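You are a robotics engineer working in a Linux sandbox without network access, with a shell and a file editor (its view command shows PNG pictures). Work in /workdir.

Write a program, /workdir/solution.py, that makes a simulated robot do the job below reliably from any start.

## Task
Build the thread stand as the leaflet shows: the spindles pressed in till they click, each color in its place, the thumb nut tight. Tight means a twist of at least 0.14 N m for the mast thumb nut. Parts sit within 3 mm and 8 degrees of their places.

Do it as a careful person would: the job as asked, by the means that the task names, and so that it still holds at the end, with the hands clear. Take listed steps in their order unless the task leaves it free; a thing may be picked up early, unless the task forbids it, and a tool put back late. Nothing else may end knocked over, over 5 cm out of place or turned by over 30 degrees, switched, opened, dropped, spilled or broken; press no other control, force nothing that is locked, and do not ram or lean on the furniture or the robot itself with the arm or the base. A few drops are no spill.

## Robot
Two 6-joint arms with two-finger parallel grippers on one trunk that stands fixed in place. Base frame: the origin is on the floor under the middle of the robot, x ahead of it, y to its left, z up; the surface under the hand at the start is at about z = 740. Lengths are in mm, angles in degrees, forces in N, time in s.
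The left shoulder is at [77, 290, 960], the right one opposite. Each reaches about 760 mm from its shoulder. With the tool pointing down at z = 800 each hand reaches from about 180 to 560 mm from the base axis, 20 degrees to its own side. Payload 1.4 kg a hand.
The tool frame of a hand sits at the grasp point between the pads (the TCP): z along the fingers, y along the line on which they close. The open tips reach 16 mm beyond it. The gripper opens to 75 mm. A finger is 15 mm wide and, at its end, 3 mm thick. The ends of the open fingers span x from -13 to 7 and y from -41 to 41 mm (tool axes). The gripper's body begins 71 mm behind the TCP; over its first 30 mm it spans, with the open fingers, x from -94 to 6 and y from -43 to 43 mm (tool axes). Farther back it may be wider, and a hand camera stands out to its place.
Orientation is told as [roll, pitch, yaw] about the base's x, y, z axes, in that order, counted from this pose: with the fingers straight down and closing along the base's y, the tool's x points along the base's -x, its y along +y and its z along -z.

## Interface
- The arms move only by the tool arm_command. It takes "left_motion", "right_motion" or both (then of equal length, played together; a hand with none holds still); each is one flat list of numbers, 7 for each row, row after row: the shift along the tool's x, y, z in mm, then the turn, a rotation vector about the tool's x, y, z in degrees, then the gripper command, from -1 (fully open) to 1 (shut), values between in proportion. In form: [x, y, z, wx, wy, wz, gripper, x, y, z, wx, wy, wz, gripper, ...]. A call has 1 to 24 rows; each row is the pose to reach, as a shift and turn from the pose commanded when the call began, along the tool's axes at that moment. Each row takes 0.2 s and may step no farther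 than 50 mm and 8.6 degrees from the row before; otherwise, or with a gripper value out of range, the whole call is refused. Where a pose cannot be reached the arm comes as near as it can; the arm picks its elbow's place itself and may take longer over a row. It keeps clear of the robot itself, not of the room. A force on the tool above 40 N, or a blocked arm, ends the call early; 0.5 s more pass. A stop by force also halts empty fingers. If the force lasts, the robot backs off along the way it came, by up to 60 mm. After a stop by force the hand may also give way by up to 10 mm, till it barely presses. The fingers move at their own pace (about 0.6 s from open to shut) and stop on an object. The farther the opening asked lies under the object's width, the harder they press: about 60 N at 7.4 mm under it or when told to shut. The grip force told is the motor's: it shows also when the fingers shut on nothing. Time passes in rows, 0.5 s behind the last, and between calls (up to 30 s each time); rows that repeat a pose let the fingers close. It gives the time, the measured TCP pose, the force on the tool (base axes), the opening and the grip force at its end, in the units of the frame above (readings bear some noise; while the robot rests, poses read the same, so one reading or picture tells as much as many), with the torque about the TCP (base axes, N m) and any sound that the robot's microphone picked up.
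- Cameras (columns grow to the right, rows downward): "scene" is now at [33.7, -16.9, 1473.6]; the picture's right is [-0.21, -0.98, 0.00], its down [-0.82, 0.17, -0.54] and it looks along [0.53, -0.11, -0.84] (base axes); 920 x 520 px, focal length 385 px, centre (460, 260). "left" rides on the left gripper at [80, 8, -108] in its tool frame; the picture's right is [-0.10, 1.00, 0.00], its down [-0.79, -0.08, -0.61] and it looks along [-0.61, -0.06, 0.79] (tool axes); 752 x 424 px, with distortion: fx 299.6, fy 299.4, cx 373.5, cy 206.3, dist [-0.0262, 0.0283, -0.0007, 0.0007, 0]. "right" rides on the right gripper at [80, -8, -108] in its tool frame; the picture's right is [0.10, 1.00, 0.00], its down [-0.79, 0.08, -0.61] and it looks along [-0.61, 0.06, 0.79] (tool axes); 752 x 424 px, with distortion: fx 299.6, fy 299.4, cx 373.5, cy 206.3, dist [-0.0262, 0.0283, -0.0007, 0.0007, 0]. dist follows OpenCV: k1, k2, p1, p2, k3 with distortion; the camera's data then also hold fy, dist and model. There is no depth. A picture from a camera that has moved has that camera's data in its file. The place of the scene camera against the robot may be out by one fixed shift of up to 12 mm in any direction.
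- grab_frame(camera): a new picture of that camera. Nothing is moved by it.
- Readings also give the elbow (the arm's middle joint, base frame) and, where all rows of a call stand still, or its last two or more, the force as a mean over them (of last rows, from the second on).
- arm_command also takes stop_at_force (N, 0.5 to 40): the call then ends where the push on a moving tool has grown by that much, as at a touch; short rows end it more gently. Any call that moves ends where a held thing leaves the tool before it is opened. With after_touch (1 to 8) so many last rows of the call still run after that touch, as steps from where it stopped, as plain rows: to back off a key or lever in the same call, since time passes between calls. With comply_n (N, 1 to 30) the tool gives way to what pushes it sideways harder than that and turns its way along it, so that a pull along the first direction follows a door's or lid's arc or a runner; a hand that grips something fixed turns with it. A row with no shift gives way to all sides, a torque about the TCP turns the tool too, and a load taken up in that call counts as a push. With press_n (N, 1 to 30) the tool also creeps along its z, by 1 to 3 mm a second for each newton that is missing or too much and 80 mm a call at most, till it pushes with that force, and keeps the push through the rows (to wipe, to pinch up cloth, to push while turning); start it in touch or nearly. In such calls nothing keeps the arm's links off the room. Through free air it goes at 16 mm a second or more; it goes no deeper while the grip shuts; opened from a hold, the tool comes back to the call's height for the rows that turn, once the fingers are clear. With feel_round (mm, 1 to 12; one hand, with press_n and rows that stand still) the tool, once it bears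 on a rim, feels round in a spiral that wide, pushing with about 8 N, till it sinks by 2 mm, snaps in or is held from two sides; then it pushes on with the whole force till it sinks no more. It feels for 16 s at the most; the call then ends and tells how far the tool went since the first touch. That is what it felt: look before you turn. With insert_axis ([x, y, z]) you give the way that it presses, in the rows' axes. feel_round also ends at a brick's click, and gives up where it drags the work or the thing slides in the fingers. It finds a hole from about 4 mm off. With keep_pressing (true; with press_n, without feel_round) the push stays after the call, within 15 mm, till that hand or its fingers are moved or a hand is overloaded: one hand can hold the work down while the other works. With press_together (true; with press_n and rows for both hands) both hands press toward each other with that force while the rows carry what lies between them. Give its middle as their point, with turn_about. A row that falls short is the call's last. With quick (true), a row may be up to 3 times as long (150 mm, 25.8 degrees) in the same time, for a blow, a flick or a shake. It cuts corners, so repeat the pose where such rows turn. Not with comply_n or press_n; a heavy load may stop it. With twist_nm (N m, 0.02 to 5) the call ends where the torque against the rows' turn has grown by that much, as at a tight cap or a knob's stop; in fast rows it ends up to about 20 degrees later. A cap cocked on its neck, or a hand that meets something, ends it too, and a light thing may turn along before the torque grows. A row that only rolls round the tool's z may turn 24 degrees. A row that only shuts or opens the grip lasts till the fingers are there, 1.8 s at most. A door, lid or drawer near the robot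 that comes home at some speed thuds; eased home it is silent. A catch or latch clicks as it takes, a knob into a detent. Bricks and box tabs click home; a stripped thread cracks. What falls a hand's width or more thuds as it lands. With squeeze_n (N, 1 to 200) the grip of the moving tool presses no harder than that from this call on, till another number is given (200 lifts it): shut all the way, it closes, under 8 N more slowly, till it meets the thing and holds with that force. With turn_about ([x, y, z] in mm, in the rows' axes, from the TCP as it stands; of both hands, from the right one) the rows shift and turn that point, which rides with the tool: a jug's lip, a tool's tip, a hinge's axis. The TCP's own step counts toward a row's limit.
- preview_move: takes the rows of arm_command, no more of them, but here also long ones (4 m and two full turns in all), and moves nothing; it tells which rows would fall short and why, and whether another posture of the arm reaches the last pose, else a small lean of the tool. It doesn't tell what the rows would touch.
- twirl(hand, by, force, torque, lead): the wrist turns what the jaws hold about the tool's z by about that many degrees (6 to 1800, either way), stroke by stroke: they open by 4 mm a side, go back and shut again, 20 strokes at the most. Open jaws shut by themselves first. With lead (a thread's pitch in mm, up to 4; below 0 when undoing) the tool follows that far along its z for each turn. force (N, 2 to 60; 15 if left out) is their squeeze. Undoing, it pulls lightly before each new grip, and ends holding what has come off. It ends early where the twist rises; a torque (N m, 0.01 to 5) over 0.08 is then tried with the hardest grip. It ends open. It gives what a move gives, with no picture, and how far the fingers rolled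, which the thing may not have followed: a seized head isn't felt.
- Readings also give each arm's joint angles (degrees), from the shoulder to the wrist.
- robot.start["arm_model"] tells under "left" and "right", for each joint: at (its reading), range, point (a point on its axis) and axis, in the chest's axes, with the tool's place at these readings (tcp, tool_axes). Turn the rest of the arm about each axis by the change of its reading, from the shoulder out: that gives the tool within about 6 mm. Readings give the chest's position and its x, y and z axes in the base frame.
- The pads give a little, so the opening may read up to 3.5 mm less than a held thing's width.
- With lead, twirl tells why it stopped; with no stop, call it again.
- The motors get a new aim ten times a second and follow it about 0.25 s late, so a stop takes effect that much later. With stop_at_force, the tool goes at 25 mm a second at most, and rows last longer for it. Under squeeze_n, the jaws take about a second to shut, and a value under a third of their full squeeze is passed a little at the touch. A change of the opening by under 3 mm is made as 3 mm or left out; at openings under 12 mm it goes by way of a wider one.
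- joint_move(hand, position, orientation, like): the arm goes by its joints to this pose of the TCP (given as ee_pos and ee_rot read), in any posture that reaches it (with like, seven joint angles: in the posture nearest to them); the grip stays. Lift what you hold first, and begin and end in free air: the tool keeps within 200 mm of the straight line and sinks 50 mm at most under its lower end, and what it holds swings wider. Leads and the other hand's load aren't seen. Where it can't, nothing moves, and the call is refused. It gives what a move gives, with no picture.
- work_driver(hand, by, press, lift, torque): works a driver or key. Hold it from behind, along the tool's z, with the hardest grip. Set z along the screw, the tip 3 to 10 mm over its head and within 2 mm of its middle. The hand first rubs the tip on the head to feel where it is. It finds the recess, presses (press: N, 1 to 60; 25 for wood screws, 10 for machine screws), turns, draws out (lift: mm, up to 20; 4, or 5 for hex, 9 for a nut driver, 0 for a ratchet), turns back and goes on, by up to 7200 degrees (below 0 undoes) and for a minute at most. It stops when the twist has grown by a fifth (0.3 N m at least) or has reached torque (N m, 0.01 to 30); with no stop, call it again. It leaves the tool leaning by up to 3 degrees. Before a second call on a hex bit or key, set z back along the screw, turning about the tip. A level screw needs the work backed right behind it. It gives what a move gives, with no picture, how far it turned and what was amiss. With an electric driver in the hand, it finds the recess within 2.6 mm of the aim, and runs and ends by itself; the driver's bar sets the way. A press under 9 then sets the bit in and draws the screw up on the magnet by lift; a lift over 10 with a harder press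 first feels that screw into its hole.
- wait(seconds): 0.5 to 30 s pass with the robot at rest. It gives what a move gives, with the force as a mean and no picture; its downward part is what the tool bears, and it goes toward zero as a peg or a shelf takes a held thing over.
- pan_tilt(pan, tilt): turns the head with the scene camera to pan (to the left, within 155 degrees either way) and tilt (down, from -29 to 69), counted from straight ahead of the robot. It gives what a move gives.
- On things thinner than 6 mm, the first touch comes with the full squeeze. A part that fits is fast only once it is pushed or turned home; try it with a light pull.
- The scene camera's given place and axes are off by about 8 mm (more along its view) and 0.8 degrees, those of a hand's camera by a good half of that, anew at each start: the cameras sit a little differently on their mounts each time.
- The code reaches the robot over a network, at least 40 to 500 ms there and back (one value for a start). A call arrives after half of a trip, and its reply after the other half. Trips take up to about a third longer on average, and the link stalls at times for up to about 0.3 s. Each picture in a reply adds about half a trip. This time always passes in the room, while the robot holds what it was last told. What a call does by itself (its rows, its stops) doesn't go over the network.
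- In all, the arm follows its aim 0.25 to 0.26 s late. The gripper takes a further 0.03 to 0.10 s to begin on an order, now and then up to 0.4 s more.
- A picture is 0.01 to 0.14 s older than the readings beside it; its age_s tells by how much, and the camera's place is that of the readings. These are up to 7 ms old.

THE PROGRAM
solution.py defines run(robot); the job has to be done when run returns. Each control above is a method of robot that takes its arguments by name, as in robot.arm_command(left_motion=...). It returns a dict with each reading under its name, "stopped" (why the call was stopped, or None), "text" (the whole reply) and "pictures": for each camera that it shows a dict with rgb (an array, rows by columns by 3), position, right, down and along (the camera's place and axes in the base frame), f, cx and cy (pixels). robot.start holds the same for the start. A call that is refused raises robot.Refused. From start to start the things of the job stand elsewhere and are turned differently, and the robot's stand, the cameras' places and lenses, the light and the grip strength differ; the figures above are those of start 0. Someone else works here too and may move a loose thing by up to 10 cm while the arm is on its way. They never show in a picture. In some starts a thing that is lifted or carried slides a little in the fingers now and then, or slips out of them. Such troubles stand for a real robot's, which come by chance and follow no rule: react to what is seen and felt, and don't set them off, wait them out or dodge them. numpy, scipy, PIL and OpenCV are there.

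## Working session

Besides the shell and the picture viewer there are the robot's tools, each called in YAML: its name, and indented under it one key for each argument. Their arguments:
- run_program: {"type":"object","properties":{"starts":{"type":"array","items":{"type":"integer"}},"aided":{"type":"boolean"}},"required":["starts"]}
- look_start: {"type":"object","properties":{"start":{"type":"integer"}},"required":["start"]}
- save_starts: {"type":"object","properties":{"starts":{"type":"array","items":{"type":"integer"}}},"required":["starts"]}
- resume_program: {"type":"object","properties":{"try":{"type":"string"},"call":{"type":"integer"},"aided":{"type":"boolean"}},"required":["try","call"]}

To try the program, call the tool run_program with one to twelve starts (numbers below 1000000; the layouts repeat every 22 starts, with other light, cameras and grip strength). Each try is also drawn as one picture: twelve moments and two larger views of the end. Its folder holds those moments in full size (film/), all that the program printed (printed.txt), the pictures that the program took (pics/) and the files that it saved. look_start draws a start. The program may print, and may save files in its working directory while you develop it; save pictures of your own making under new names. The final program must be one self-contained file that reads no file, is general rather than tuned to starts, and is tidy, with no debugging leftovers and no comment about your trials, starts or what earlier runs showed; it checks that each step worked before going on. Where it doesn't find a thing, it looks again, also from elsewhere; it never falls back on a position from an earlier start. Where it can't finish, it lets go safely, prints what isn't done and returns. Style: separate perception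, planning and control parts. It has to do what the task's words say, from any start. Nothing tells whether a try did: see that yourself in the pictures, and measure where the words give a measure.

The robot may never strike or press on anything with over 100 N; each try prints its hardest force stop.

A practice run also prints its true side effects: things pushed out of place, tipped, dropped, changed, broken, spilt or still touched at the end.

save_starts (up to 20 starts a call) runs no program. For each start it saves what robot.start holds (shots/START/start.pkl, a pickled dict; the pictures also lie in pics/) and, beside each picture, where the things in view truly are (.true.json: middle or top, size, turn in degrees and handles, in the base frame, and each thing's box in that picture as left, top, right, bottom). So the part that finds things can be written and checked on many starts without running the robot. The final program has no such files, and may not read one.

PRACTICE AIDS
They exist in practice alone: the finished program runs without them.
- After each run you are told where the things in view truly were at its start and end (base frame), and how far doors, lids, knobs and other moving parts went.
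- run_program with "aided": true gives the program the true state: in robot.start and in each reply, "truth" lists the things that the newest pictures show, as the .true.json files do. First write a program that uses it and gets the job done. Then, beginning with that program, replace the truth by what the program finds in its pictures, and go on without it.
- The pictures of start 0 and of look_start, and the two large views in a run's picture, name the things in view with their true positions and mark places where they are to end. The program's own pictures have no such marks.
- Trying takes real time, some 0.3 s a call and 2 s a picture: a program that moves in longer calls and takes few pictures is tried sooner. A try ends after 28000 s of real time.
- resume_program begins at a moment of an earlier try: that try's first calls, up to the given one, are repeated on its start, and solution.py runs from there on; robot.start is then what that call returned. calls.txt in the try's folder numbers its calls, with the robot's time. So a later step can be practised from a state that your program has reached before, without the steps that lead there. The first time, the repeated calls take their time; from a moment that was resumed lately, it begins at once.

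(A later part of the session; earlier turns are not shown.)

```bash
cd /workdir; ls; wc -l src/* dev/*.py; cat src/a_geometry.py src/c_shapes.py src/c_things.py
```

```text
dev
pics
runs
shots
solution.py
src
start0
tab.py
v
      0 src/__pycache__
    141 src/a_geometry.py
     61 src/b_kinematics.py
    132 src/c_shapes.py
    206 src/c_things.py
    277 src/d_fitting.py
    111 src/e_calibration.py
     67 src/f_world.py
    261 src/g_planning.py
    187 src/h_control.py
    123 src/i_sight.py
    194 src/j_handling.py
     55 dev/aided.py
     24 dev/ba0.py
     51 dev/cal.py
     30 dev/cal2.py
     22 dev/cal3.py
     28 dev/cal4.py
     35 dev/cal5.py
     39 dev/cal6.py
     44 dev/ctl.py
     54 dev/dbg.py
     39 dev/dims.py
     44 dev/dims2.py
      4 dev/ed.py
     74 dev/fake.py
     31 dev/fingers.py
     10 dev/fr.py
     65 dev/kin.py
     50 dev/lab.py
     18 dev/mont.py
     59 dev/offline.py
     13 dev/ov.py
      8 dev/st.py
      4 dev/t.py
     55 dev/tracing.py
     16 dev/vis.py
   2632 total
import numpy as np
from scipy.spatial.transform import Rotation

# ======================================================================== geometry
# Poses are 4x4 matrices, or arrays of them. Lengths are in mm, angles in degrees.

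X, Y, Z = np.eye(3)
DOWN = np.diag([-1.0, 1.0, -1.0])


def turn(vector):
    vector = np.radians(vector)
    return Rotation.from_rotvec(vector.reshape(-1, 3)).as_matrix().reshape(*vector.shape, 3)


def turn_about(axis, angle):
    return turn(np.asarray(angle, float)[..., None] * axis)


def turn_of(R):
    return np.degrees(Rotation.from_matrix(R.reshape(-1, 3, 3)).as_rotvec()).reshape(R.shape[:-1])


def pose(R=np.eye(3), p=(0, 0, 0)):
    p = np.asarray(p, float)
    T = np.zeros((*np.broadcast_shapes(R.shape[:-2], p.shape[:-1]), 4, 4))
    T[..., :3, :3], T[..., :3, 3], T[..., 3, 3] = R, p, 1
    return T


def at(*p):
    return pose(p=p)


def axes_of(T):
    return T[..., :3, :3]


def place_of(T):
    return T[..., :3, 3]


def axis_of(T):
    return T[..., :3, 2]


def inverse(T):
    R = np.swapaxes(axes_of(T), -1, -2)
    return pose(R, -(R @ T[..., :3, 3:])[..., 0])


def apply(T, points):
    """One pose applied to any array of points, or many poses to one point or one list of points."""
    points = np.asarray(points, float)
    origin = place_of(T)[..., None, :] if T.ndim > 2 and points.ndim > 1 else place_of(T)
    return points @ np.swapaxes(axes_of(T), -1, -2) + origin


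def shifted(T, by):
    return pose(axes_of(T), place_of(T) + by)


def pivoted(T, R, pivot):
    return pose(R, pivot - R @ pivot) @ T


def nudged(T, twist):
    """T shifted by twist[:3] and turned about its own origin by twist[3:], in the outer axes."""
    return pose(turn(twist[..., 3:]) @ axes_of(T), place_of(T) + twist[..., :3])


def moved(T, twist, pivot):
    """T turned about the pivot by twist[3:] and shifted by twist[:3]."""
    return shifted(pivoted(T, turn(twist[..., 3:]), pivot), twist[..., :3])


def difference(T, start):
    """The twist that nudges start into T."""
    rotation = turn_of(axes_of(T) @ np.swapaxes(axes_of(start), -1, -2))
    return np.concatenate([place_of(T) - place_of(start), rotation], -1)


def twist_about(pivot, T, start):
    """The twist about the pivot that moves start into T."""
    return difference(T @ inverse(start) @ at(*pivot), at(*pivot))


def norm(v):
    return np.linalg.norm(v, axis=-1)


def unit(v):
    v = np.asarray(v, float)
    return v / np.maximum(norm(v)[..., None], 1e-9)


def heading(angle):
    angle = np.radians(angle)
    return np.stack([np.cos(angle), np.sin(angle), 0 * angle], -1)


def bearing(v):
    return np.degrees(np.arctan2(v[..., 1], v[..., 0]))


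def wrapped(angle):
    return (angle + 180) % 360 - 180


def angle_between(a, b):
    return np.degrees(np.arccos(np.clip((unit(a) * unit(b)).sum(-1), -1, 1)))


def swing(a, b):
    """The shortest rotation that takes direction a to direction b."""
    axis = np.cross(a, b)
    if norm(axis) < 1e-9:
        axis = np.cross(a, X if abs(unit(a)[0]) < 0.9 else Y)
    return turn(unit(axis) * angle_between(a, b))


def grid(*ranges):
    """All combinations of the values, as one flat array for each range."""
    return [values.ravel() for values in np.meshgrid(*ranges, indexing="ij")]


def steps(reach, step):
    """Values a step apart that cover -reach to reach, 0 among them."""
    count = int(round(reach / step))
    return step * np.arange(-count, count + 1.0)


def eased(length):
    """Shares of a way that start and end gently and never step by more than 1 / length."""
    count = int(length * np.pi / 2) + 2
    return (1 - np.cos(np.pi * np.arange(1, count + 1) / count)) / 2


def tool_pose(p, azimuth=0.0, tilt=0.0, roll=0.0):
    """The tool at p, its fingers tilted from straight down toward azimuth, then rolled about them."""
    return pose(turn_about(Z, azimuth) @ turn_about(-Y, tilt) @ DOWN @ turn_about(Z, roll), p)
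from functools import cached_property, lru_cache
import numpy as np
from scipy.spatial import ConvexHull
from a_geometry import *

# ======================================================================== shapes


class Shape:
    """A rigid thing: the edges that show in pictures and the convex solids that fill it."""

    def __init__(self):
        self.lines, self.rims, self.flanks, self.solids, self.corners = [], [], [], [], []

    def hull(self, points):
        points = np.asarray(points, float)
        planes = ConvexHull(points).equations
        self.solids.append(planes[np.unique(planes.round(3), axis=0, return_index=True)[1]])
        self.corners.append(points)
        return self

    def block(self, xs, ys, zs, frame=np.eye(4)):
        return self.hull(apply(frame, np.transpose(grid(xs, ys, zs))))

    def rod(self, a, b, radius):
        frame = pose(swing(Z, np.subtract(b, a)), a)
        return self.hull(apply(frame, [radius * heading(angle) + z * Z for z in (0, norm(np.subtract(b, a)))
                                       for angle in range(0, 360, 45)]))

    def outline(self, points, closed=True):
        points = np.asarray(points, float)
        self.lines += list(zip(points, np.roll(points, -1, 0)))[:None if closed else -1]
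        return self

    def rectangle(self, xs, ys, z):
        return self.outline([(xs[i], ys[j], z) for i, j in ((0, 0), (0, 1), (1, 1), (1, 0))])

    def box(self, xs, ys, zs, foot=True):
        for z in zs[0 if foot else 1:]:
            self.rectangle(xs, ys, z)
        for x, y in zip(*grid(xs, ys)):
            self.outline([(x, y, z) for z in zs], closed=False)
        return self.block(xs, ys, zs)

    def rim(self, radius, z, centre=(0, 0)):
        self.rims.append((np.array([*centre, z], float), radius))
        return self

    def frustum(self, low, high, centre=(0, 0), rims=(True, True)):
        """A round solid about z between two (radius, z) sections."""
        for section, shows in zip((low, high), rims):
            if shows:
                self.rim(*section, centre)
        self.flanks.append((np.array([*centre, 0.0]), low, high))
        return self.hull([r * heading(a) + (*centre, z) for r, z in (low, high) for a in range(0, 360, 24)])

    def edges(self, eye, spacing):
        """Points on the edges and on the outline as seen from eye, and their directions."""
        lines = list(self.lines)
        for centre, (r0, z0), (r1, z1) in self.flanks:
            sight = eye - centre
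            reach = (r0 + (r1 - r0) * (sight[2] - z0) / (z1 - z0)) / max(norm(sight[:2]), 1e-6)
            if abs(reach) < 1:
                for out in heading(bearing(sight) + np.degrees(np.arccos(reach)) * np.array([-1, 1])):
                    lines.append((centre + r0 * out + z0 * Z, centre + r1 * out + z1 * Z))
        points, directions = [np.zeros((0, 3))], [np.zeros((0, 3))]
        for a, b in lines:
            length = norm(b - a)
            count = int(np.clip(length / spacing, 1, 24 + length / 8))
            points.append(a + np.outer((np.arange(count) + 1) / (count + 1), b - a))
            directions.append(np.tile((b - a) / length, (count, 1)))
        for centre, radius in self.rims:
            angles = np.linspace(0, 360, int(np.clip(6.3 * radius / spacing, 10, 60)), endpoint=False)
            points.append(centre + radius * heading(angles))
            directions.append(heading(angles + 90))
        return np.concatenate(points), np.concatenate(directions)

    def hides(self, eye, points, margin=-0.5):
        """Which of the points lie behind a solid, grown by margin, as seen from eye."""
        hidden = np.zeros(len(points), bool)
        if not self.solids or not (norm(np.cross(unit(points - eye), self.middle - eye)) < self.radius + 1).any():
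            return hidden
        for planes in self.solids:
            outside = planes[:, :3] @ eye + planes[:, 3] - margin
            rate = (points - eye) @ planes[:, :3].T
            reach = -outside / np.where(np.abs(rate) < 1e-9, 1e-9, rate)
            enter = np.where(rate < 0, reach, 0).max(1)
            hidden |= enter < np.where(rate >= 0, reach, 1).min(1).clip(max=1)
        return hidden

    @cached_property
    def samples(self):
        """The solids' corners, and points between them on the surface."""
        between_corners = []
        for corners in self.corners:
            for face in ConvexHull(corners).simplices:
                for a, b in zip(corners[face], corners[np.roll(face, 1)]):
                    between_corners.append(np.linspace(a, b, min(int(norm(b - a) / 9) + 2, 60)))
        points = np.concatenate(between_corners)
        return np.concatenate([*self.corners, points[np.unique((points / 11).round(), axis=0, return_index=True)[1]]])

    @cached_property
    def bounds(self):
        return self.samples.min(0), self.samples.max(0)

    @cached_property
    def middle(self):
        return np.mean(self.bounds, 0)

    @cached_property
    def radius(self):
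        return norm(self.samples - self.middle).max()

    def distance(self, points):
        """About how far the points lie outside, never too much."""
        columns = points.reshape(-1, 3).T
        outside = [(planes[:, :3] @ columns + planes[:, 3:]).max(0) for planes in self.solids]
        return np.min(outside, 0).reshape(points.shape[:-1])

    def gaps(self, poses, other, where, enough=25.0):
        """The room between this shape at each of the poses and the other shape, up to enough."""
        relative = inverse(where) @ poses
        gaps = np.full(len(poses), enough)
        near = np.flatnonzero(other.distance(apply(relative, self.middle)) < self.radius + enough)
        for a, b, T in ((self, other, relative[near]), (other, self, inverse(relative[near]))):
            within = b.distance(apply(T, a.middle)) < a.radius + enough
            samples = np.c_[a.samples, np.ones(len(a.samples))].T.astype(np.float32)
            x, y, z = (T[within, i].astype(np.float32) @ samples for i in range(3))
            low, high = np.float32(b.bounds[0] - enough), np.float32(b.bounds[1] + enough)
            close = (x > low[0]) & (x < high[0]) & (y > low[1]) & (y < high[1]) & (z > low[2]) & (z < high[2])
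            np.minimum.at(gaps, near[within][close.nonzero()[0]], b.distance(np.c_[x[close], y[close], z[close]]))
        return gaps
from functools import lru_cache
import numpy as np
from a_geometry import *
from c_shapes import *

# ======================================================================== the gripper and the kit

FULL_OPENING = 75.0
FOREARM_RADIUS = 55.0
FOREARM = Shape().rod((0, 0, -40), (0, 0, 290), FOREARM_RADIUS)


def camera_mount(side):
    along, right = unit([-0.6093, -0.06 * side, 0.7906]), unit([-0.0977 * side, 0.9952, 0])
    down = unit(np.cross(along, right))
    return pose(np.c_[np.cross(down, along), down, along], (81.2, 7.3 * side, -107.9))


def finger_outline(opening):
    """The edges of the fingers that the hand's camera sees clearly, in the tool's frame."""
    corners = np.array([(8.4, 22.3, -48), (7.3, 7.8, -10.7), (7.6, 2.85, 15.8), (7.6, 0, 15.8), (-6, 0, 14.8),
                        (-43.6, 1.8, -30)]) + opening / 2 * Y
    return Shape().outline(corners, closed=False).outline(corners * (1, -1, 1), closed=False)


@lru_cache(None)
def gripper_shape(opening):
    """The fingers and the gripper's body, in the tool's frame."""
    sections = [((-6, 7.5), 3, 15.7), ((-27.5, 7.5), 8, -10.5), ((-64, 8.5), 25, -54)]
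    shape = Shape()
    for side in (-1, 1):
        for pair in zip(sections, sections[1:]):
            shape.hull([(x, side * (opening / 2 + y), z) for xs, thick, z in pair for x in xs for y in (0, thick)])
    shape.block((-94, 9), (-opening / 2 - 26, opening / 2 + 26), (-75, -54))
    return shape.block((-94, 9), (-46, 46), (-100, -66))


@lru_cache(None)
def hand_shape(side, opening):
    """All that moves with the tool and may hit things, with some room to spare round the camera and the wrist."""
    shape, mount = Shape(), camera_mount(side)
    for corners in gripper_shape(opening).corners:
        shape.hull(corners)
    shape.block((-12, 12), (-12, 12), (-26, -1), mount).rod((-20, 0, -135), apply(mount, -14 * Z), 8)
    return shape.rod((-44, 0, -100), (-44, 0, -140), 40).rod((-44, 0, -135), (-44, 0, -200), 88)


# The world's frame lies on the parts board, under the middle of the base as it is laid out;
# x points away from the robot. The base's own frame starts out the same.
TABLE = -11.0
BOARD_X, BOARD_Y = (-76.3, 183.0), (-359.7, 359.7)
RACK_SEATS = [at(-31.5, y, 16.0) for y in (168.0, 210.0, 252.0)]
MAST_ON_BEARERS = pose(turn_about(X, 90), (133.5, 290.5, 14.0))
BAR_ON_BEARERS = at(153.0, -200.0, 8.0)

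SPINDLE_SEATS = [at(-25.5, y, 18.0) for y in (75.0, 0.0, -75.0)]
BOBBIN_SEAT, PIN_TOP = at(38.5, -80.0, 22.0), 39.5
MAST_SEAT, SOCKET_TOP = at(38.5, 0.0, 10.0), 40.0
SPINDLE_FOOT, SPINDLE_TOP, COLLAR, FLANGE = -14.0, 74.0, 4.0, 4.0
MAST_SHOULDER, TENON_TOP, STUD_TOP, BAR_THICKNESS = 191.0, 198.0, 211.0, 8.0


def base_shape():
    shape = Shape().box((-56.5, 18.2), (-109.8, 109.8), (2.7, 18)).box((18.2, 56), (-109.8, 109.8), (2.7, 9.7))
    for seat in SPINDLE_SEATS:
        shape.rim(4.25, 18, seat[:2, 3])
    shape.box((25.6, 51.4), (-12.9, 12.9), (9.7, SOCKET_TOP)).rectangle((32.1, 44.9), (-6.4, 6.4), SOCKET_TOP)
    pin = BOBBIN_SEAT[:2, 3]
    return shape.frustum((7.8, 9.7), (7.8, 22), pin).frustum((2.65, 22), (2.65, PIN_TOP), pin)


def bar_shape():
    shape = Shape().box((-9, 9), (-88, 88), (0, BAR_THICKNESS)).rectangle((-4.35, 4.35), (-4.35, 4.35), BAR_THICKNESS)
    for root, eye in ((75, 75), (-12, 0), (-75, -75)):
        shape.rod((-9, root, 4), (-59, eye, 4), 1.3).rod((-64, eye, 2.8), (-64, eye, 5.2), 6.2)
        shape.rim(6, 4.5, (-64, eye)).rim(4, 4.5, (-64, eye))
    return shape


BASE = base_shape()
BOARD = Shape().box(BOARD_X, BOARD_Y, (TABLE, -0.2), foot=False).box((-43.4, -19.4), (150.2, 270.1), (0, 15.8))
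RACK = Shape().block((-43.4, -19.4), (150.2, 270.1), (0, 15.8))
BEARERS = Shape()
for bearer_xs, bearer_y in (((118, 149), 245), ((118, 149), 135), ((125, 168), -155), ((125, 168), -245)):
    BEARERS.block(bearer_xs, (bearer_y - 3.5, bearer_y + 3.5), (0, 8))
TABLE_TOP = Shape().block((-900, 900), (-1200, 1200), (TABLE - 100, TABLE))


def support_level(point):
    on_board = BOARD_X[0] < point[0] < BOARD_X[1] and BOARD_Y[0] < point[1] < BOARD_Y[1]
    return 0.0 if on_board else TABLE


class Grip:
    """A way to hold a part: the point on it that lies depth beyond the TCP, and the tool's angles in the part's frame.

    With a twist, the part turns till it lies flat on the pads. A makeshift grip only serves to move it to a handier place.
    """

    def __init__(self, point, width, depth, tilt, lean=0.0, azimuth=0.0, twist=0.0, cost=0.0, makeshift=False):
        R = turn_about(Z, azimuth) @ turn_about(X, lean) @ turn_about(-Y, tilt) @ DOWN
        self.holding = pose(R, point) @ at(0, 0, -depth)
        self.closing = pose(turn_about(Z, twist)) @ self.holding
        self.width, self.cost, self.makeshift = width, cost, makeshift


def over_tips(height, depth, tilt):
    """The point on a part's axis at which a grip keeps the fingertips at this height."""
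    return Z * (height + (15.7 - depth) * abs(np.cos(np.radians(tilt))) + 7.5 * abs(np.sin(np.radians(tilt))))


def tilt_cost(tilt, best=35):
    return ((tilt - best) / 25) ** 2 if 0 <= tilt <= 70 else 4.0


class Kind:
    """A sort of part.

    play is the room that the open fingers leave it on each side; wobble, the degrees by which it may lie askew on the
    pads; slack, the mm and degrees by which it may be off when seated. rests maps the tilts at which it may be set down
    to the tilts at which it then lies. symmetry counts the turns about its axis that leave it the same.
    """

    def __init__(self, name, shape, grips, squeeze, play, wobble, slack, rests, symmetry=36):
        self.name, self.shape, self.grips, self.squeeze, self.play = name, shape, grips, squeeze, play
        self.wobble, self.slack, self.rests = wobble, slack, rests
        self.sound = np.array([not grip.makeshift for grip in grips])
        self.round = symmetry > 4
        self.turns = pose(turn_about(Z, np.arange(symmetry) * 360 / symmetry))

    def like(self, goal, T):
        """Of the poses in which such a part looks as it does at goal, the one nearest to T."""
        if self.round:
            return pose(swing(axis_of(T), axis_of(goal)) @ axes_of(T), place_of(goal))
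        goals = goal @ self.turns
        return goals[norm(difference(goals, T)[:, 3:]).argmin()]

    def resting(self, point, tilt, azimuth):
        """The pose of such a part on a level support at point."""
        R = turn_about(Z, azimuth) @ turn_about(Y, tilt)
        lowest = (self.shape.samples @ R.T)[:, 2].min()
        return pose(R, np.array(point, float) - (R @ self.shape.middle) * (1, 1, 0) - lowest * Z)


LOW_TILTS, ALL_TILTS = range(0, 66, 5), range(-170, 181, 10)
STEEP_TILTS = [tilt for tilt in ALL_TILTS if tilt not in LOW_TILTS]

BOBBIN = Kind(
    "bobbin",
    Shape().frustum((10.25, 0), (10.25, 1)).frustum((9.8, 1), (9.8, 10.6), rims=(False, False))
    .frustum((10.25, 10.6), (10.25, 11.6)).rim(3.1, 0).rim(3.1, 11.6),
    [Grip(over_tips(1, 11, tilt), 20.5, 11, tilt, cost=tilt_cost(tilt, 25)) for tilt in LOW_TILTS]
    + [Grip(5.8 * Z, 20.5, 9, tilt, cost=4) for tilt in ALL_TILTS],
    squeeze=20, play=7, wobble=2, slack=(0.3, 0.5), rests={0: 0, 25: 0, 90: 90})
NUT = Kind(
    "thumb nut",
    Shape().frustum((7, 0), (7, 5)).frustum((14.4, 5), (14.4, 14), rims=(True, False))
    .frustum((14.4, 14), (13.6, 15), rims=(False, True)).rim(3.9, 15).rim(3.9, 0),
    [Grip(over_tips(2, 10, tilt), 28, 10, tilt, cost=tilt_cost(tilt)) for tilt in LOW_TILTS]
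    + [Grip(10 * Z, 28, depth, tilt, cost=4, makeshift=True) for tilt in ALL_TILTS for depth in (6, 12.5)],
    squeeze=25, play=7, wobble=2, slack=((0.3, 0.3, 3), 1), rests={0: 0, 20: 0, 90: 90})
HOLDER = Kind(
    "cone holder",
    Shape().frustum((21, 0), (21, FLANGE)).frustum((11.25, FLANGE), (9.85, 26.3), rims=(True, False))
    .frustum((9.85, 26.3), (8.5, 28.6), rims=(False, True)).rim(5.1, 28.6).rim(5.1, 0),
    [Grip(over_tips(height, depth, tilt), 21, depth, tilt, cost=tilt_cost(tilt) + cost)
     for tilt in LOW_TILTS for height, depth, cost in ((7, 6, 0), (13, 10, 2))]
    + [Grip(19 * Z, 21, 8, tilt, cost=3, makeshift=True) for tilt in ALL_TILTS]
    + [Grip(height * Z, 21, depth, tilt, lean, cost=(abs(lean) / 25) ** 2 + depth / 2, makeshift=True)
       for tilt in range(20, 90, 3) for lean in (-45, -35, -20, 0, 20, 35, 45) for height, depth in ((21, 9), (23, 13))],
    squeeze=20, play=6, wobble=1.5, slack=(0.4, 0.5), rests={0: 0, 28: 0, 115: 115})
CONE = Kind(
    "cone",
    Shape().frustum((22.1, 4.3), (16.6, 54), rims=(True, False)).frustum((16.6, 54), (15, 57), rims=(False, True))
    .frustum((9.7, 57), (9.7, 62)).rim(7.3, 62).frustum((14.5, 0), (14.5, 4.3), rims=(True, False)).rim(12, 0),
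    [Grip(height * Z, 45 - 0.22 * height, 4, tilt, cost=tilt_cost(tilt)) for tilt in [*LOW_TILTS, *STEEP_TILTS]
     for height in (30, 40)],
    squeeze=25, play=8, wobble=2.5, slack=(1, 2), rests={0: 0, 96.3: 96.3})
SPINDLE = Kind(
    "spindle",
    Shape().frustum((4, -12.7), (4, 0)).frustum((8, 0), (8, COLLAR)).frustum((4, COLLAR), (4, 72), rims=(True, False))
    .frustum((4, 72), (2.2, SPINDLE_TOP), rims=(False, True)),
    [Grip(height * Z, 8, 4, tilt, cost=tilt_cost(tilt) + cost) for tilt in range(15, 66, 5)
     for height, cost in ((38, 0), (52, 0.5))]
    + [Grip(30 * Z, 8, 12.5, tilt, cost=4, makeshift=True) for tilt in ALL_TILTS],
    squeeze=60, play=8, wobble=0.7, slack=(0, 0), rests={93: 93})
MAST = Kind(
    "mast",
    Shape().box((-6, 6), (-6, 6), (1, MAST_SHOULDER)).box((-4, 4), (-4, 4), (MAST_SHOULDER, TENON_TOP))
    .frustum((2.9, TENON_TOP), (2.9, STUD_TOP)),
    [Grip(height * Z, 12, depth, tilt, twist=twist,
          cost=((tilt - 60) / 40) ** 2 + (twist / 25) ** 2 + abs(height - 95) / 40 + (depth - 5) / 8)
     for tilt in range(50, 131, 10) for height in (75, 95, 112, 130) for depth in (5, 10)
     for twist in (-36, -30, -24, -12, 0, 12, 24, 30, 36)],
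    squeeze=60, play=9, wobble=0.5, slack=(0.2, (0.6, 0.6, 1.5)), rests={90: 90}, symmetry=4)
BAR = Kind(
    "guide bar",
    bar_shape(),
    [Grip((-24, -8.4, 4), 2.5, depth, tilt, lean, azimuth=-13.5, cost=tilt_cost(tilt, 40) + (lean / 30) ** 2 + cost)
     for tilt in LOW_TILTS for lean in steps(40, 10) for depth, cost in ((8, 0), (13, 3))],
    squeeze=50, play=8, wobble=3, slack=(0.3, (0.7, 0.7, 2.5)), rests={0: 0}, symmetry=1)

# How far above its seat a part first meets what it goes into or onto.
ENTRY = {BOBBIN: PIN_TOP - BOBBIN_SEAT[2, 3], MAST: SOCKET_TOP - MAST_SEAT[2, 3], SPINDLE: -SPINDLE_FOOT,
         HOLDER: SPINDLE_TOP - COLLAR, CONE: SPINDLE_TOP - COLLAR - FLANGE, BAR: STUD_TOP - MAST_SHOULDER,
         NUT: STUD_TOP - MAST_SHOULDER - BAR_THICKNESS}wc: src/__pycache__: Is a directory
```

```bash
cd /workdir; cat src/d_fitting.py src/e_calibration.py
```

```text
import copy
import cv2
import numpy as np
from scipy.linalg import block_diag
from a_geometry import *

# ======================================================================== perception: pictures and shape fitting


class View:
    """A picture, the pose of its camera and how that may be off, and what is known to stand in front of the things."""

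    def __init__(self, picture):
        self.rgb = picture["rgb"].astype(np.float32)
        self.light = cv2.GaussianBlur(self.rgb ** 2 / 160, (0, 0), 0.7)
        self.focal = np.array([picture["f"], picture.get("fy", picture["f"])])
        self.centre = np.array([picture["cx"], picture["cy"]]) - 0.5
        self.distortion = picture.get("dist", np.zeros(5))
        axes = np.c_[picture["right"], picture["down"], picture["along"]]
        self.camera = pose(turn(turn_of(axes)), picture["position"])
        self.blocked = np.zeros(self.rgb.shape[:2], np.uint8)
        self.occluders, self.freedoms, self.ignored, self._edge_maps = [], [], [], []

    def at(self, camera):
        view = copy.copy(self)
        view.camera = camera
        return view

    @property
    def eye(self):
        return self.camera[:3, 3]

    def _distorted(self, xy):
        k1, k2, p1, p2, k3 = self.distortion
        x, y = xy[..., 0], xy[..., 1]
        r2 = np.minimum(x * x + y * y, 4)
        gain = 1 + r2 * (k1 + r2 * (k2 + r2 * k3))
        return np.stack([x * gain + 2 * p1 * x * y + p2 * (r2 + 2 * x * x),
                         y * gain + 2 * p2 * x * y + p1 * (r2 + 2 * y * y)], -1)

    def local(self, points):
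        return (np.asarray(points, float) - self.eye) @ self.camera[:3, :3]

    def project(self, points):
        p = self.local(points)
        return self.centre + self.focal * self._distorted((p[..., :2] / np.maximum(p[..., 2:], 1)).clip(-20, 20))

    def ray(self, pixels):
        seen = (np.asarray(pixels, float) - self.centre) / self.focal
        xy = seen
        for _ in range(6):
            xy = xy + seen - self._distorted(xy)
        return unit(np.concatenate([xy, np.ones_like(xy[..., :1])], -1)) @ self.camera[:3, :3].T

    def on_level(self, pixels, z):
        ray = self.ray(pixels)
        return self.eye + ray * ((z - self.eye[2]) / np.minimum(ray[..., 2:], -1e-3))

    def scale(self, point):
        """Pixels per mm at this point."""
        return self.focal[0] / max(self.local(point)[2], 20)

    def silhouette(self, shape, T, grow=0):
        mask = np.zeros_like(self.blocked)
        for corners in shape.corners:
            points = apply(T, corners)
            if (self.local(points)[:, 2] > 10).all():
                cv2.fillConvexPoly(mask, cv2.convexHull(np.rint(self.project(points)).astype(np.int32)), 1)
        return cv2.dilate(mask, np.ones((2 * grow + 1,) * 2, np.uint8))

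    def is_free(self, pixels):
        height, width = self.blocked.shape
        u, v = np.rint(pixels).astype(int).T
        inside = (u > 2) & (v > 2) & (u < width - 3) & (v < height - 3)
        return inside & (self.blocked[v.clip(0, height - 1), u.clip(0, width - 1)] == 0)

    def colours(self, pixels):
        pixels = np.asarray(pixels, np.float32)
        grid = pixels.reshape(len(pixels), -1, 2)
        values = cv2.remap(self.light, grid, None, cv2.INTER_LINEAR, borderMode=cv2.BORDER_REPLICATE)
        return values.reshape(*pixels.shape[:-1], 3)

    def edge_maps(self):
        """For eight directions, how clear an edge runs across that direction near each pixel (0 to 1)."""
        if not self._edge_maps:
            image = np.log(cv2.GaussianBlur(self.rgb, (0, 0), 1.0) + 40)
            du, dv = (cv2.Sobel(image, cv2.CV_32F, i, 1 - i, scale=1 / 8) for i in (1, 0))
            uu, uv, vv = (du * du).sum(2), (du * dv).sum(2), (dv * dv).sum(2)
            for angle in np.arange(8) * np.pi / 8:
                c, s = np.float32(np.cos(angle)), np.float32(np.sin(angle))
                across = c * c * uu + 2 * c * s * uv + s * s * vv
                clear = np.maximum(4 * across - 3 * (uu + vv), 0) / (uu + vv + 0.05 ** 2)
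                self._edge_maps.append(cv2.GaussianBlur(clear, (0, 0), 1.0))
        return self._edge_maps


def visible_edges(view, shape, T, others=(), gap=3.0):
    """Edge points of the shape at T that show in the view: their places, pixels and pixel normals."""
    eye = apply(inverse(T), view.eye)
    points, directions = shape.edges(eye, gap / view.scale(T[:3, 3]))
    world = apply(T, points)
    pixels = view.project(world)
    keep = view.is_free(pixels) & (view.local(world)[:, 2] > 20)
    keep[keep] = ~shape.hides(eye, points[keep])
    for other, where in [*others, *view.occluders]:
        to_other = inverse(where)
        keep[keep] = ~other.hides(apply(to_other, view.eye), apply(to_other, world[keep]), margin=0.3)
    along = unit(view.project(world[keep] + 0.1 * directions[keep] @ T[:3, :3].T) - pixels[keep])
    return world[keep], pixels[keep], along[:, ::-1] * (-1, 1)


def edge_candidates(view, pixels, normals, reach, count=4):
    """The clearest edges along each normal: their offsets in pixels and their clearness (0 to 1)."""
    offsets = np.arange(-reach - 1, reach + 1.1, 0.5)
    line = pixels[:, None] + offsets[None, :, None] * normals[:, None]
    aside = normals[:, None, ::-1] * (-1.2, 1.2)
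    left, middle, right = (view.colours(line + k * aside) for k in (-1, 0, 1))
    profile = (left + middle + right) / 3
    slope = np.linalg.norm(profile[:, 2:] - profile[:, :-2], axis=2)
    sideways = np.linalg.norm(right - left, axis=2)[:, 1:-1] / 2.4
    contrast = np.maximum(slope - sideways, 0) / (profile[:, 1:-1].mean(2) + 15)
    before, here, after = slope[:, :-2], slope[:, 1:-1], slope[:, 2:]
    clear = (contrast ** 2 / (contrast ** 2 + 0.09 ** 2))[:, 1:-1] * ((here > before) & (here >= after))
    exact = offsets[2:-2] + 0.25 * ((after - before) / np.maximum(2 * here - before - after, 1e-6)).clip(-1, 1)
    best = np.argsort(-clear, axis=1)[:, :count]
    return np.take_along_axis(exact, best, 1), np.take_along_axis(clear, best, 1)


def pixel_rates(view, points, normals, pivot):
    """How far the points move along their normals, in pixels, for each part of a twist about the pivot."""
    p = view.local(points)
    n = normals * view.focal / p[:, 2:]
    rate = np.c_[n, -(n * p[:, :2]).sum(1) / p[:, 2]] @ view.camera[:3, :3].T
    return np.c_[rate, np.radians(np.cross(points - pivot, rate))]


def best_shift(view, pixels, normals, reach):
    """The shift of the picture points that lays them best on edges, and the mean clearness there."""
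    shifts = steps(reach, 1 + reach // 24).astype(int)
    bins = np.rint(np.arctan2(normals[:, 1], normals[:, 0]) * 8 / np.pi).astype(int) % 8
    height, width = view.blocked.shape
    u, v = np.rint(pixels).astype(int).T
    u, v = (u[:, None, None] + shifts).clip(0, width - 1), (v[:, None, None] + shifts[:, None]).clip(0, height - 1)
    score = sum((edges[v[bins == i], u[bins == i]] * (view.blocked[v[bins == i], u[bins == i]] == 0)).sum(0)
                for i, edges in enumerate(view.edge_maps())) / len(pixels)
    row, column = np.unravel_index(score.argmax(), score.shape)
    return shifts[[column, row]], float(score.max())


def scatter(shift, angle, axes=np.eye(3)):
    """The covariance of a twist with these spreads (numbers, or triples along the axes)."""
    return block_diag(*(axes * np.square(spread) @ axes.T for spread in (shift, angle)))


class Freedom:
    """A way in which things may be off: by a twist about the pivot with this covariance."""

    def __init__(self, pivot, covariance):
        variances, directions = np.linalg.eigh(covariance)
        self.pivot, self.covariance, self.basis = pivot, covariance, directions * np.sqrt(variances.clip(0))


class Body:
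    """A shape at a pose from which it may be off by its freedoms."""

    def __init__(self, shape, T, *freedoms):
        self.shape, self.T, self.freedoms = shape, T, freedoms


def displaced(T, freedoms, twists):
    for freedom in freedoms:
        T = moved(T, twists.get(freedom, np.zeros(6)), freedom.pivot)
    return T


class Outline:
    """The edges of a body that show in a view, and how fast they move with each of the freedoms."""

    SWELL = 0.45  # by how many pixels light and shade make things look stouter or slimmer

    def __init__(self, view, body, twists, freedoms, others, gap):
        self.view, self.body = view, body
        self.seen = view.at(displaced(view.camera, view.freedoms, twists))
        T = displaced(body.T, body.freedoms, twists)
        points, self.pixels, self.normals = visible_edges(self.seen, body.shape, T, others, gap)
        self.rates = np.zeros((len(points), 6 * len(freedoms)))
        for i, freedom in enumerate(freedoms):
            sign = (freedom in body.freedoms) - (freedom in view.freedoms)
            if sign:
                pivot = freedom.pivot + twists.get(freedom, np.zeros(6))[:3]
                self.rates[:, 6 * i:6 * i + 6] = sign * pixel_rates(self.seen, points, self.normals, pivot) @ freedom.basis

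    @property
    def swell(self):
        outward = ((self.pixels - self.pixels.mean(0)) * self.normals).sum(1)
        return self.SWELL * np.tanh(outward / 2)


def outlines(views, bodies, twists, freedoms, others, gap):
    placed = [(body.shape, displaced(body.T, body.freedoms, twists)) for body in bodies]
    every = [Outline(view, body, twists, freedoms, [*others, *placed[:i], *placed[i + 1:]], gap)
             for view in views for i, body in enumerate(bodies) if body not in view.ignored]
    return [outline for outline in every if len(outline.pixels)]


def search(view, bodies, twists, freedom, reach, others=(), gap=3.0):
    """Slides the bodies' edges over the picture by one freedom. Gives the best match's score and twists."""
    seen = outlines([view], bodies, twists, [freedom], others, gap)
    if sum(len(outline.pixels) for outline in seen) < 8:
        return 0.0, twists
    pixels, normals, rates = (np.concatenate([getattr(outline, name) for outline in seen])
                              for name in ("pixels", "normals", "rates"))
    shift, score = best_shift(view, pixels, normals, int(reach))
    values = np.linalg.solve(rates.T @ rates + np.eye(6), rates.T @ normals @ shift)
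    return score, {**twists, freedom: twists.get(freedom, 0) + freedom.basis @ values}


def best_of(scored, count):
    return [entry[1:] if len(entry) > 2 else entry[1] for entry in sorted(scored, key=lambda entry: -entry[0])[:count]]


class Fit:
    """The twists of the views' and the bodies' freedoms at which the bodies' edges lie on those in the pictures."""

    def __init__(self, views, bodies, twists, others=(), blurs=(4, 2, 1, 0.6), gap=3.0, only=None):
        self.freedoms = only or list(dict.fromkeys(freedom for each in (*views, *bodies) for freedom in each.freedoms))
        basis = block_diag(*(freedom.basis for freedom in self.freedoms))
        self.values = np.linalg.pinv(basis, 1e-6) @ np.concatenate([twists.get(each, np.zeros(6)) for each in self.freedoms])
        self.twists, self.information = twists, np.eye(len(basis))
        for blur in blurs:
            self.outlines = outlines(views, bodies, self.twists, self.freedoms, others, gap)
            if self.outlines:
                self._improve(blur)
                self.twists = {**twists, **dict(zip(self.freedoms, (basis @ self.values).reshape(-1, 6)))}

    def _improve(self, blur):
        candidates = [edge_candidates(each.view, each.pixels, each.normals, int(2.5 * blur + 1.5)) for each in self.outlines]
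        offsets, clear = map(np.concatenate, zip(*candidates))
        rates = np.c_[np.concatenate([outline.rates for outline in self.outlines]),
                      block_diag(*(outline.swell[:, None] for outline in self.outlines))]
        counts = np.array([len(outline.pixels) for outline in self.outlines])
        weights = np.repeat(1 / (1 + counts / 50), counts) / blur ** 2
        values = np.r_[self.values, np.zeros(len(counts))]
        change = 0 * values
        for _ in range(5):
            miss = offsets - (rates @ change)[:, None]
            likely = clear * np.exp(-0.5 * (miss / blur) ** 2)
            share = likely / (likely.sum(1, keepdims=True) + 0.15)
            weighted = rates.T * share.sum(1) * weights
            self.information = weighted @ rates + np.eye(len(values))
            wanted = (share * offsets).sum(1) / (share.sum(1) + 1e-9)
            change = np.linalg.solve(self.information, weighted @ wanted - values)
        self.values = (values + change)[:len(self.values)]
        found = (clear * np.exp(-0.5 * (miss / 0.8) ** 2)).max(1)
        for outline, matches in zip(self.outlines, np.split(found, counts.cumsum())):
            outline.matches = matches

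    def pose(self, body):
        return displaced(body.T, body.freedoms, self.twists)

    def covariance(self, freedom):
        block = slice(6 * self.freedoms.index(freedom), 6 * self.freedoms.index(freedom) + 6)
        return freedom.basis @ np.linalg.inv(self.information)[block, block] @ freedom.basis.T

    def matches(self, body=None, view=None):
        """For each edge point that should show, how well it does (0 to 1)."""
        return np.concatenate([[], *(outline.matches for outline in self.outlines
                                     if body in (None, outline.body) and view in (None, outline.view))])

    def support(self, body=None, view=None):
        """The share of the edges that show where they should; a few points alone count for little."""
        matches = self.matches(body, view)
        return matches.sum() / (len(matches) + 8)

    @property
    def merit(self):
        return self.support() - 0.003 * self.values @ self.values
import numpy as np
from a_geometry import *
from b_kinematics import *
from c_things import *
from d_fitting import *

# ======================================================================== perception: where a hand truly is


class Calibration:
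    """Turns an arm's readings into its true pose in the world's frame.

    A Kalman filter over the arm's errors. Its last six states hold what is left over near the latest posture.
    """

    LOCAL_SPAN = 30.0

    def __init__(self, chain, robot_base, q):
        self.chain, self.robot_base = chain, robot_base
        self.posture, self.anchor, self.play = q, q, np.zeros(6)
        count = self.features(q).shape[-1]
        self.mean, self.covariance = np.zeros(count), np.eye(count)

    def follow(self, q):
        """Keeps track of the side of its backlash that each joint lies on."""
        self.play = np.clip(self.play + (q - self.posture) / 0.2, -1, 1)
        self.posture = q

    def features(self, q):
        """For each error of the arm, the twist that one standard deviation of it gives the tool."""
        T, points, axes = self.chain.forward(q)
        p = place_of(T)[..., None, :]
        same = np.broadcast_to(np.eye(3), axes_of(T).shape)

        def shifts(directions):
            return np.concatenate([directions, 0 * directions], -1)

        def turns(about, through):
            return np.concatenate([np.radians(np.cross(about, p - through)), about], -1)

        joints = turns(axes, points)
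        waves = [size * joints * wave(np.radians(rate * q))[..., None]
                 for rate, size in ((2, 0.6), (4, 0.2)) for wave in (np.sin, np.cos)]
        stretch = [3.0 * shifts(same) * (p - (450, 0, 880))[..., i, None] / 100 for i in range(3)]
        rows = [2.5 * joints, 15.0 * shifts(same), turns(same, points[..., :1, :]), *waves, *stretch,
                2.0 * shifts(np.swapaxes(axes_of(T), -1, -2)), 0.07 * joints * self.play[:, None],
                0.9 * shifts(same), 0.15 * turns(same, p)]
        rows = np.concatenate(rows, -2).reshape(*q.shape[:-1], -1, 2, 3) @ axes_of(self.robot_base).T
        return np.swapaxes(rows.reshape(*q.shape[:-1], -1, 6), -1, -2)

    def _kept(self, q):
        """For each state, how much of it still holds at this posture."""
        kept = np.ones((*q.shape[:-1], len(self.mean)))
        kept[..., -6:] = np.exp(-norm(q - self.anchor) / self.LOCAL_SPAN)[..., None]
        return kept

    def error(self, q):
        return (self.features(q) @ (self.mean * self._kept(q))[..., None])[..., 0]

    def true_pose(self, reading):
        return nudged(self.robot_base @ reading, self.error(self.chain.nearest(reading)))

    def reading_for(self, T, rounds=3):
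        """The reading at which the tool truly is at T."""
        to_robot = inverse(self.robot_base)
        reading = to_robot @ nudged(T, -self.error(self.posture))
        for _ in range(rounds):
            reading = to_robot @ nudged(T, -self.error(self.chain.nearest(reading)))
        return reading

    def spread(self):
        """Moves the filter on to the present posture, and gives the covariance of the tool's twist there."""
        kept = self._kept(self.posture) * np.r_[np.ones(len(self.mean) - 6), np.full(6, 0.97)]
        self.mean = self.mean * kept
        self.covariance = self.covariance * np.outer(kept, kept) + np.diag(1 - kept ** 2)
        self.anchor = self.posture
        features = self.features(self.posture)
        return features @ self.covariance @ features.T

    def learn(self, twist, covariance):
        """Takes in a twist of the tool that was fitted with spread() as its prior, and the covariance left."""
        features = self.features(self.posture)
        prior = features @ self.covariance @ features.T
        gain = self.covariance @ features.T @ np.linalg.inv(prior)
        self.mean = self.mean + gain @ twist
        self.covariance = self.covariance - gain @ (prior - covariance) @ gain.T


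def find_camera_mount(view, side, opening):
    """Where the camera sits on the gripper, from the fingers in its picture; None if they don't show well."""
    view.camera = camera_mount(side)
    freedom = Freedom(np.zeros(3), scatter(5, 0.4))
    fingers = Body(finger_outline(opening), np.eye(4), freedom)
    starts = [search(view, [fingers], {freedom: np.r_[axis_of(view.camera) * depth, 0, 0, 0]}, freedom, 30)
              for depth in steps(15, 3)]
    fit = Fit([view], [fingers], best_of(starts, 1)[0])
    return inverse(fit.pose(fingers)) @ view.camera if fit.support() > 0.55 else None


def anchor(view, bodies, others):
    """Fits the view's camera, which may be far off, to the bodies."""
    freedom, sight = view.freedoms[0], axis_of(view.camera)
    shift, angle = np.sqrt(np.diag(freedom.covariance).reshape(2, 3).mean(1))
    starts, blurs = [{}], (4, 3, 2, 1)
    if shift > 2 or angle > 0.5:
        twists = [np.r_[sight * depth + np.radians(roll) * np.cross(sight, freedom.pivot - view.eye), sight * roll]
                  for depth, roll in zip(*grid(steps(2 * shift, 8), steps(2 * angle, 2.5)))]
        reach = min(5 * shift + 12 * angle, 70)
        starts += best_of([search(view, bodies, {freedom: twist}, freedom, reach, others, 7) for twist in twists], 3)
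        blurs = (6, *blurs)
    return max((Fit([view], bodies, start, others, blurs, 4.0) for start in starts), key=lambda fit: fit.merit)
```

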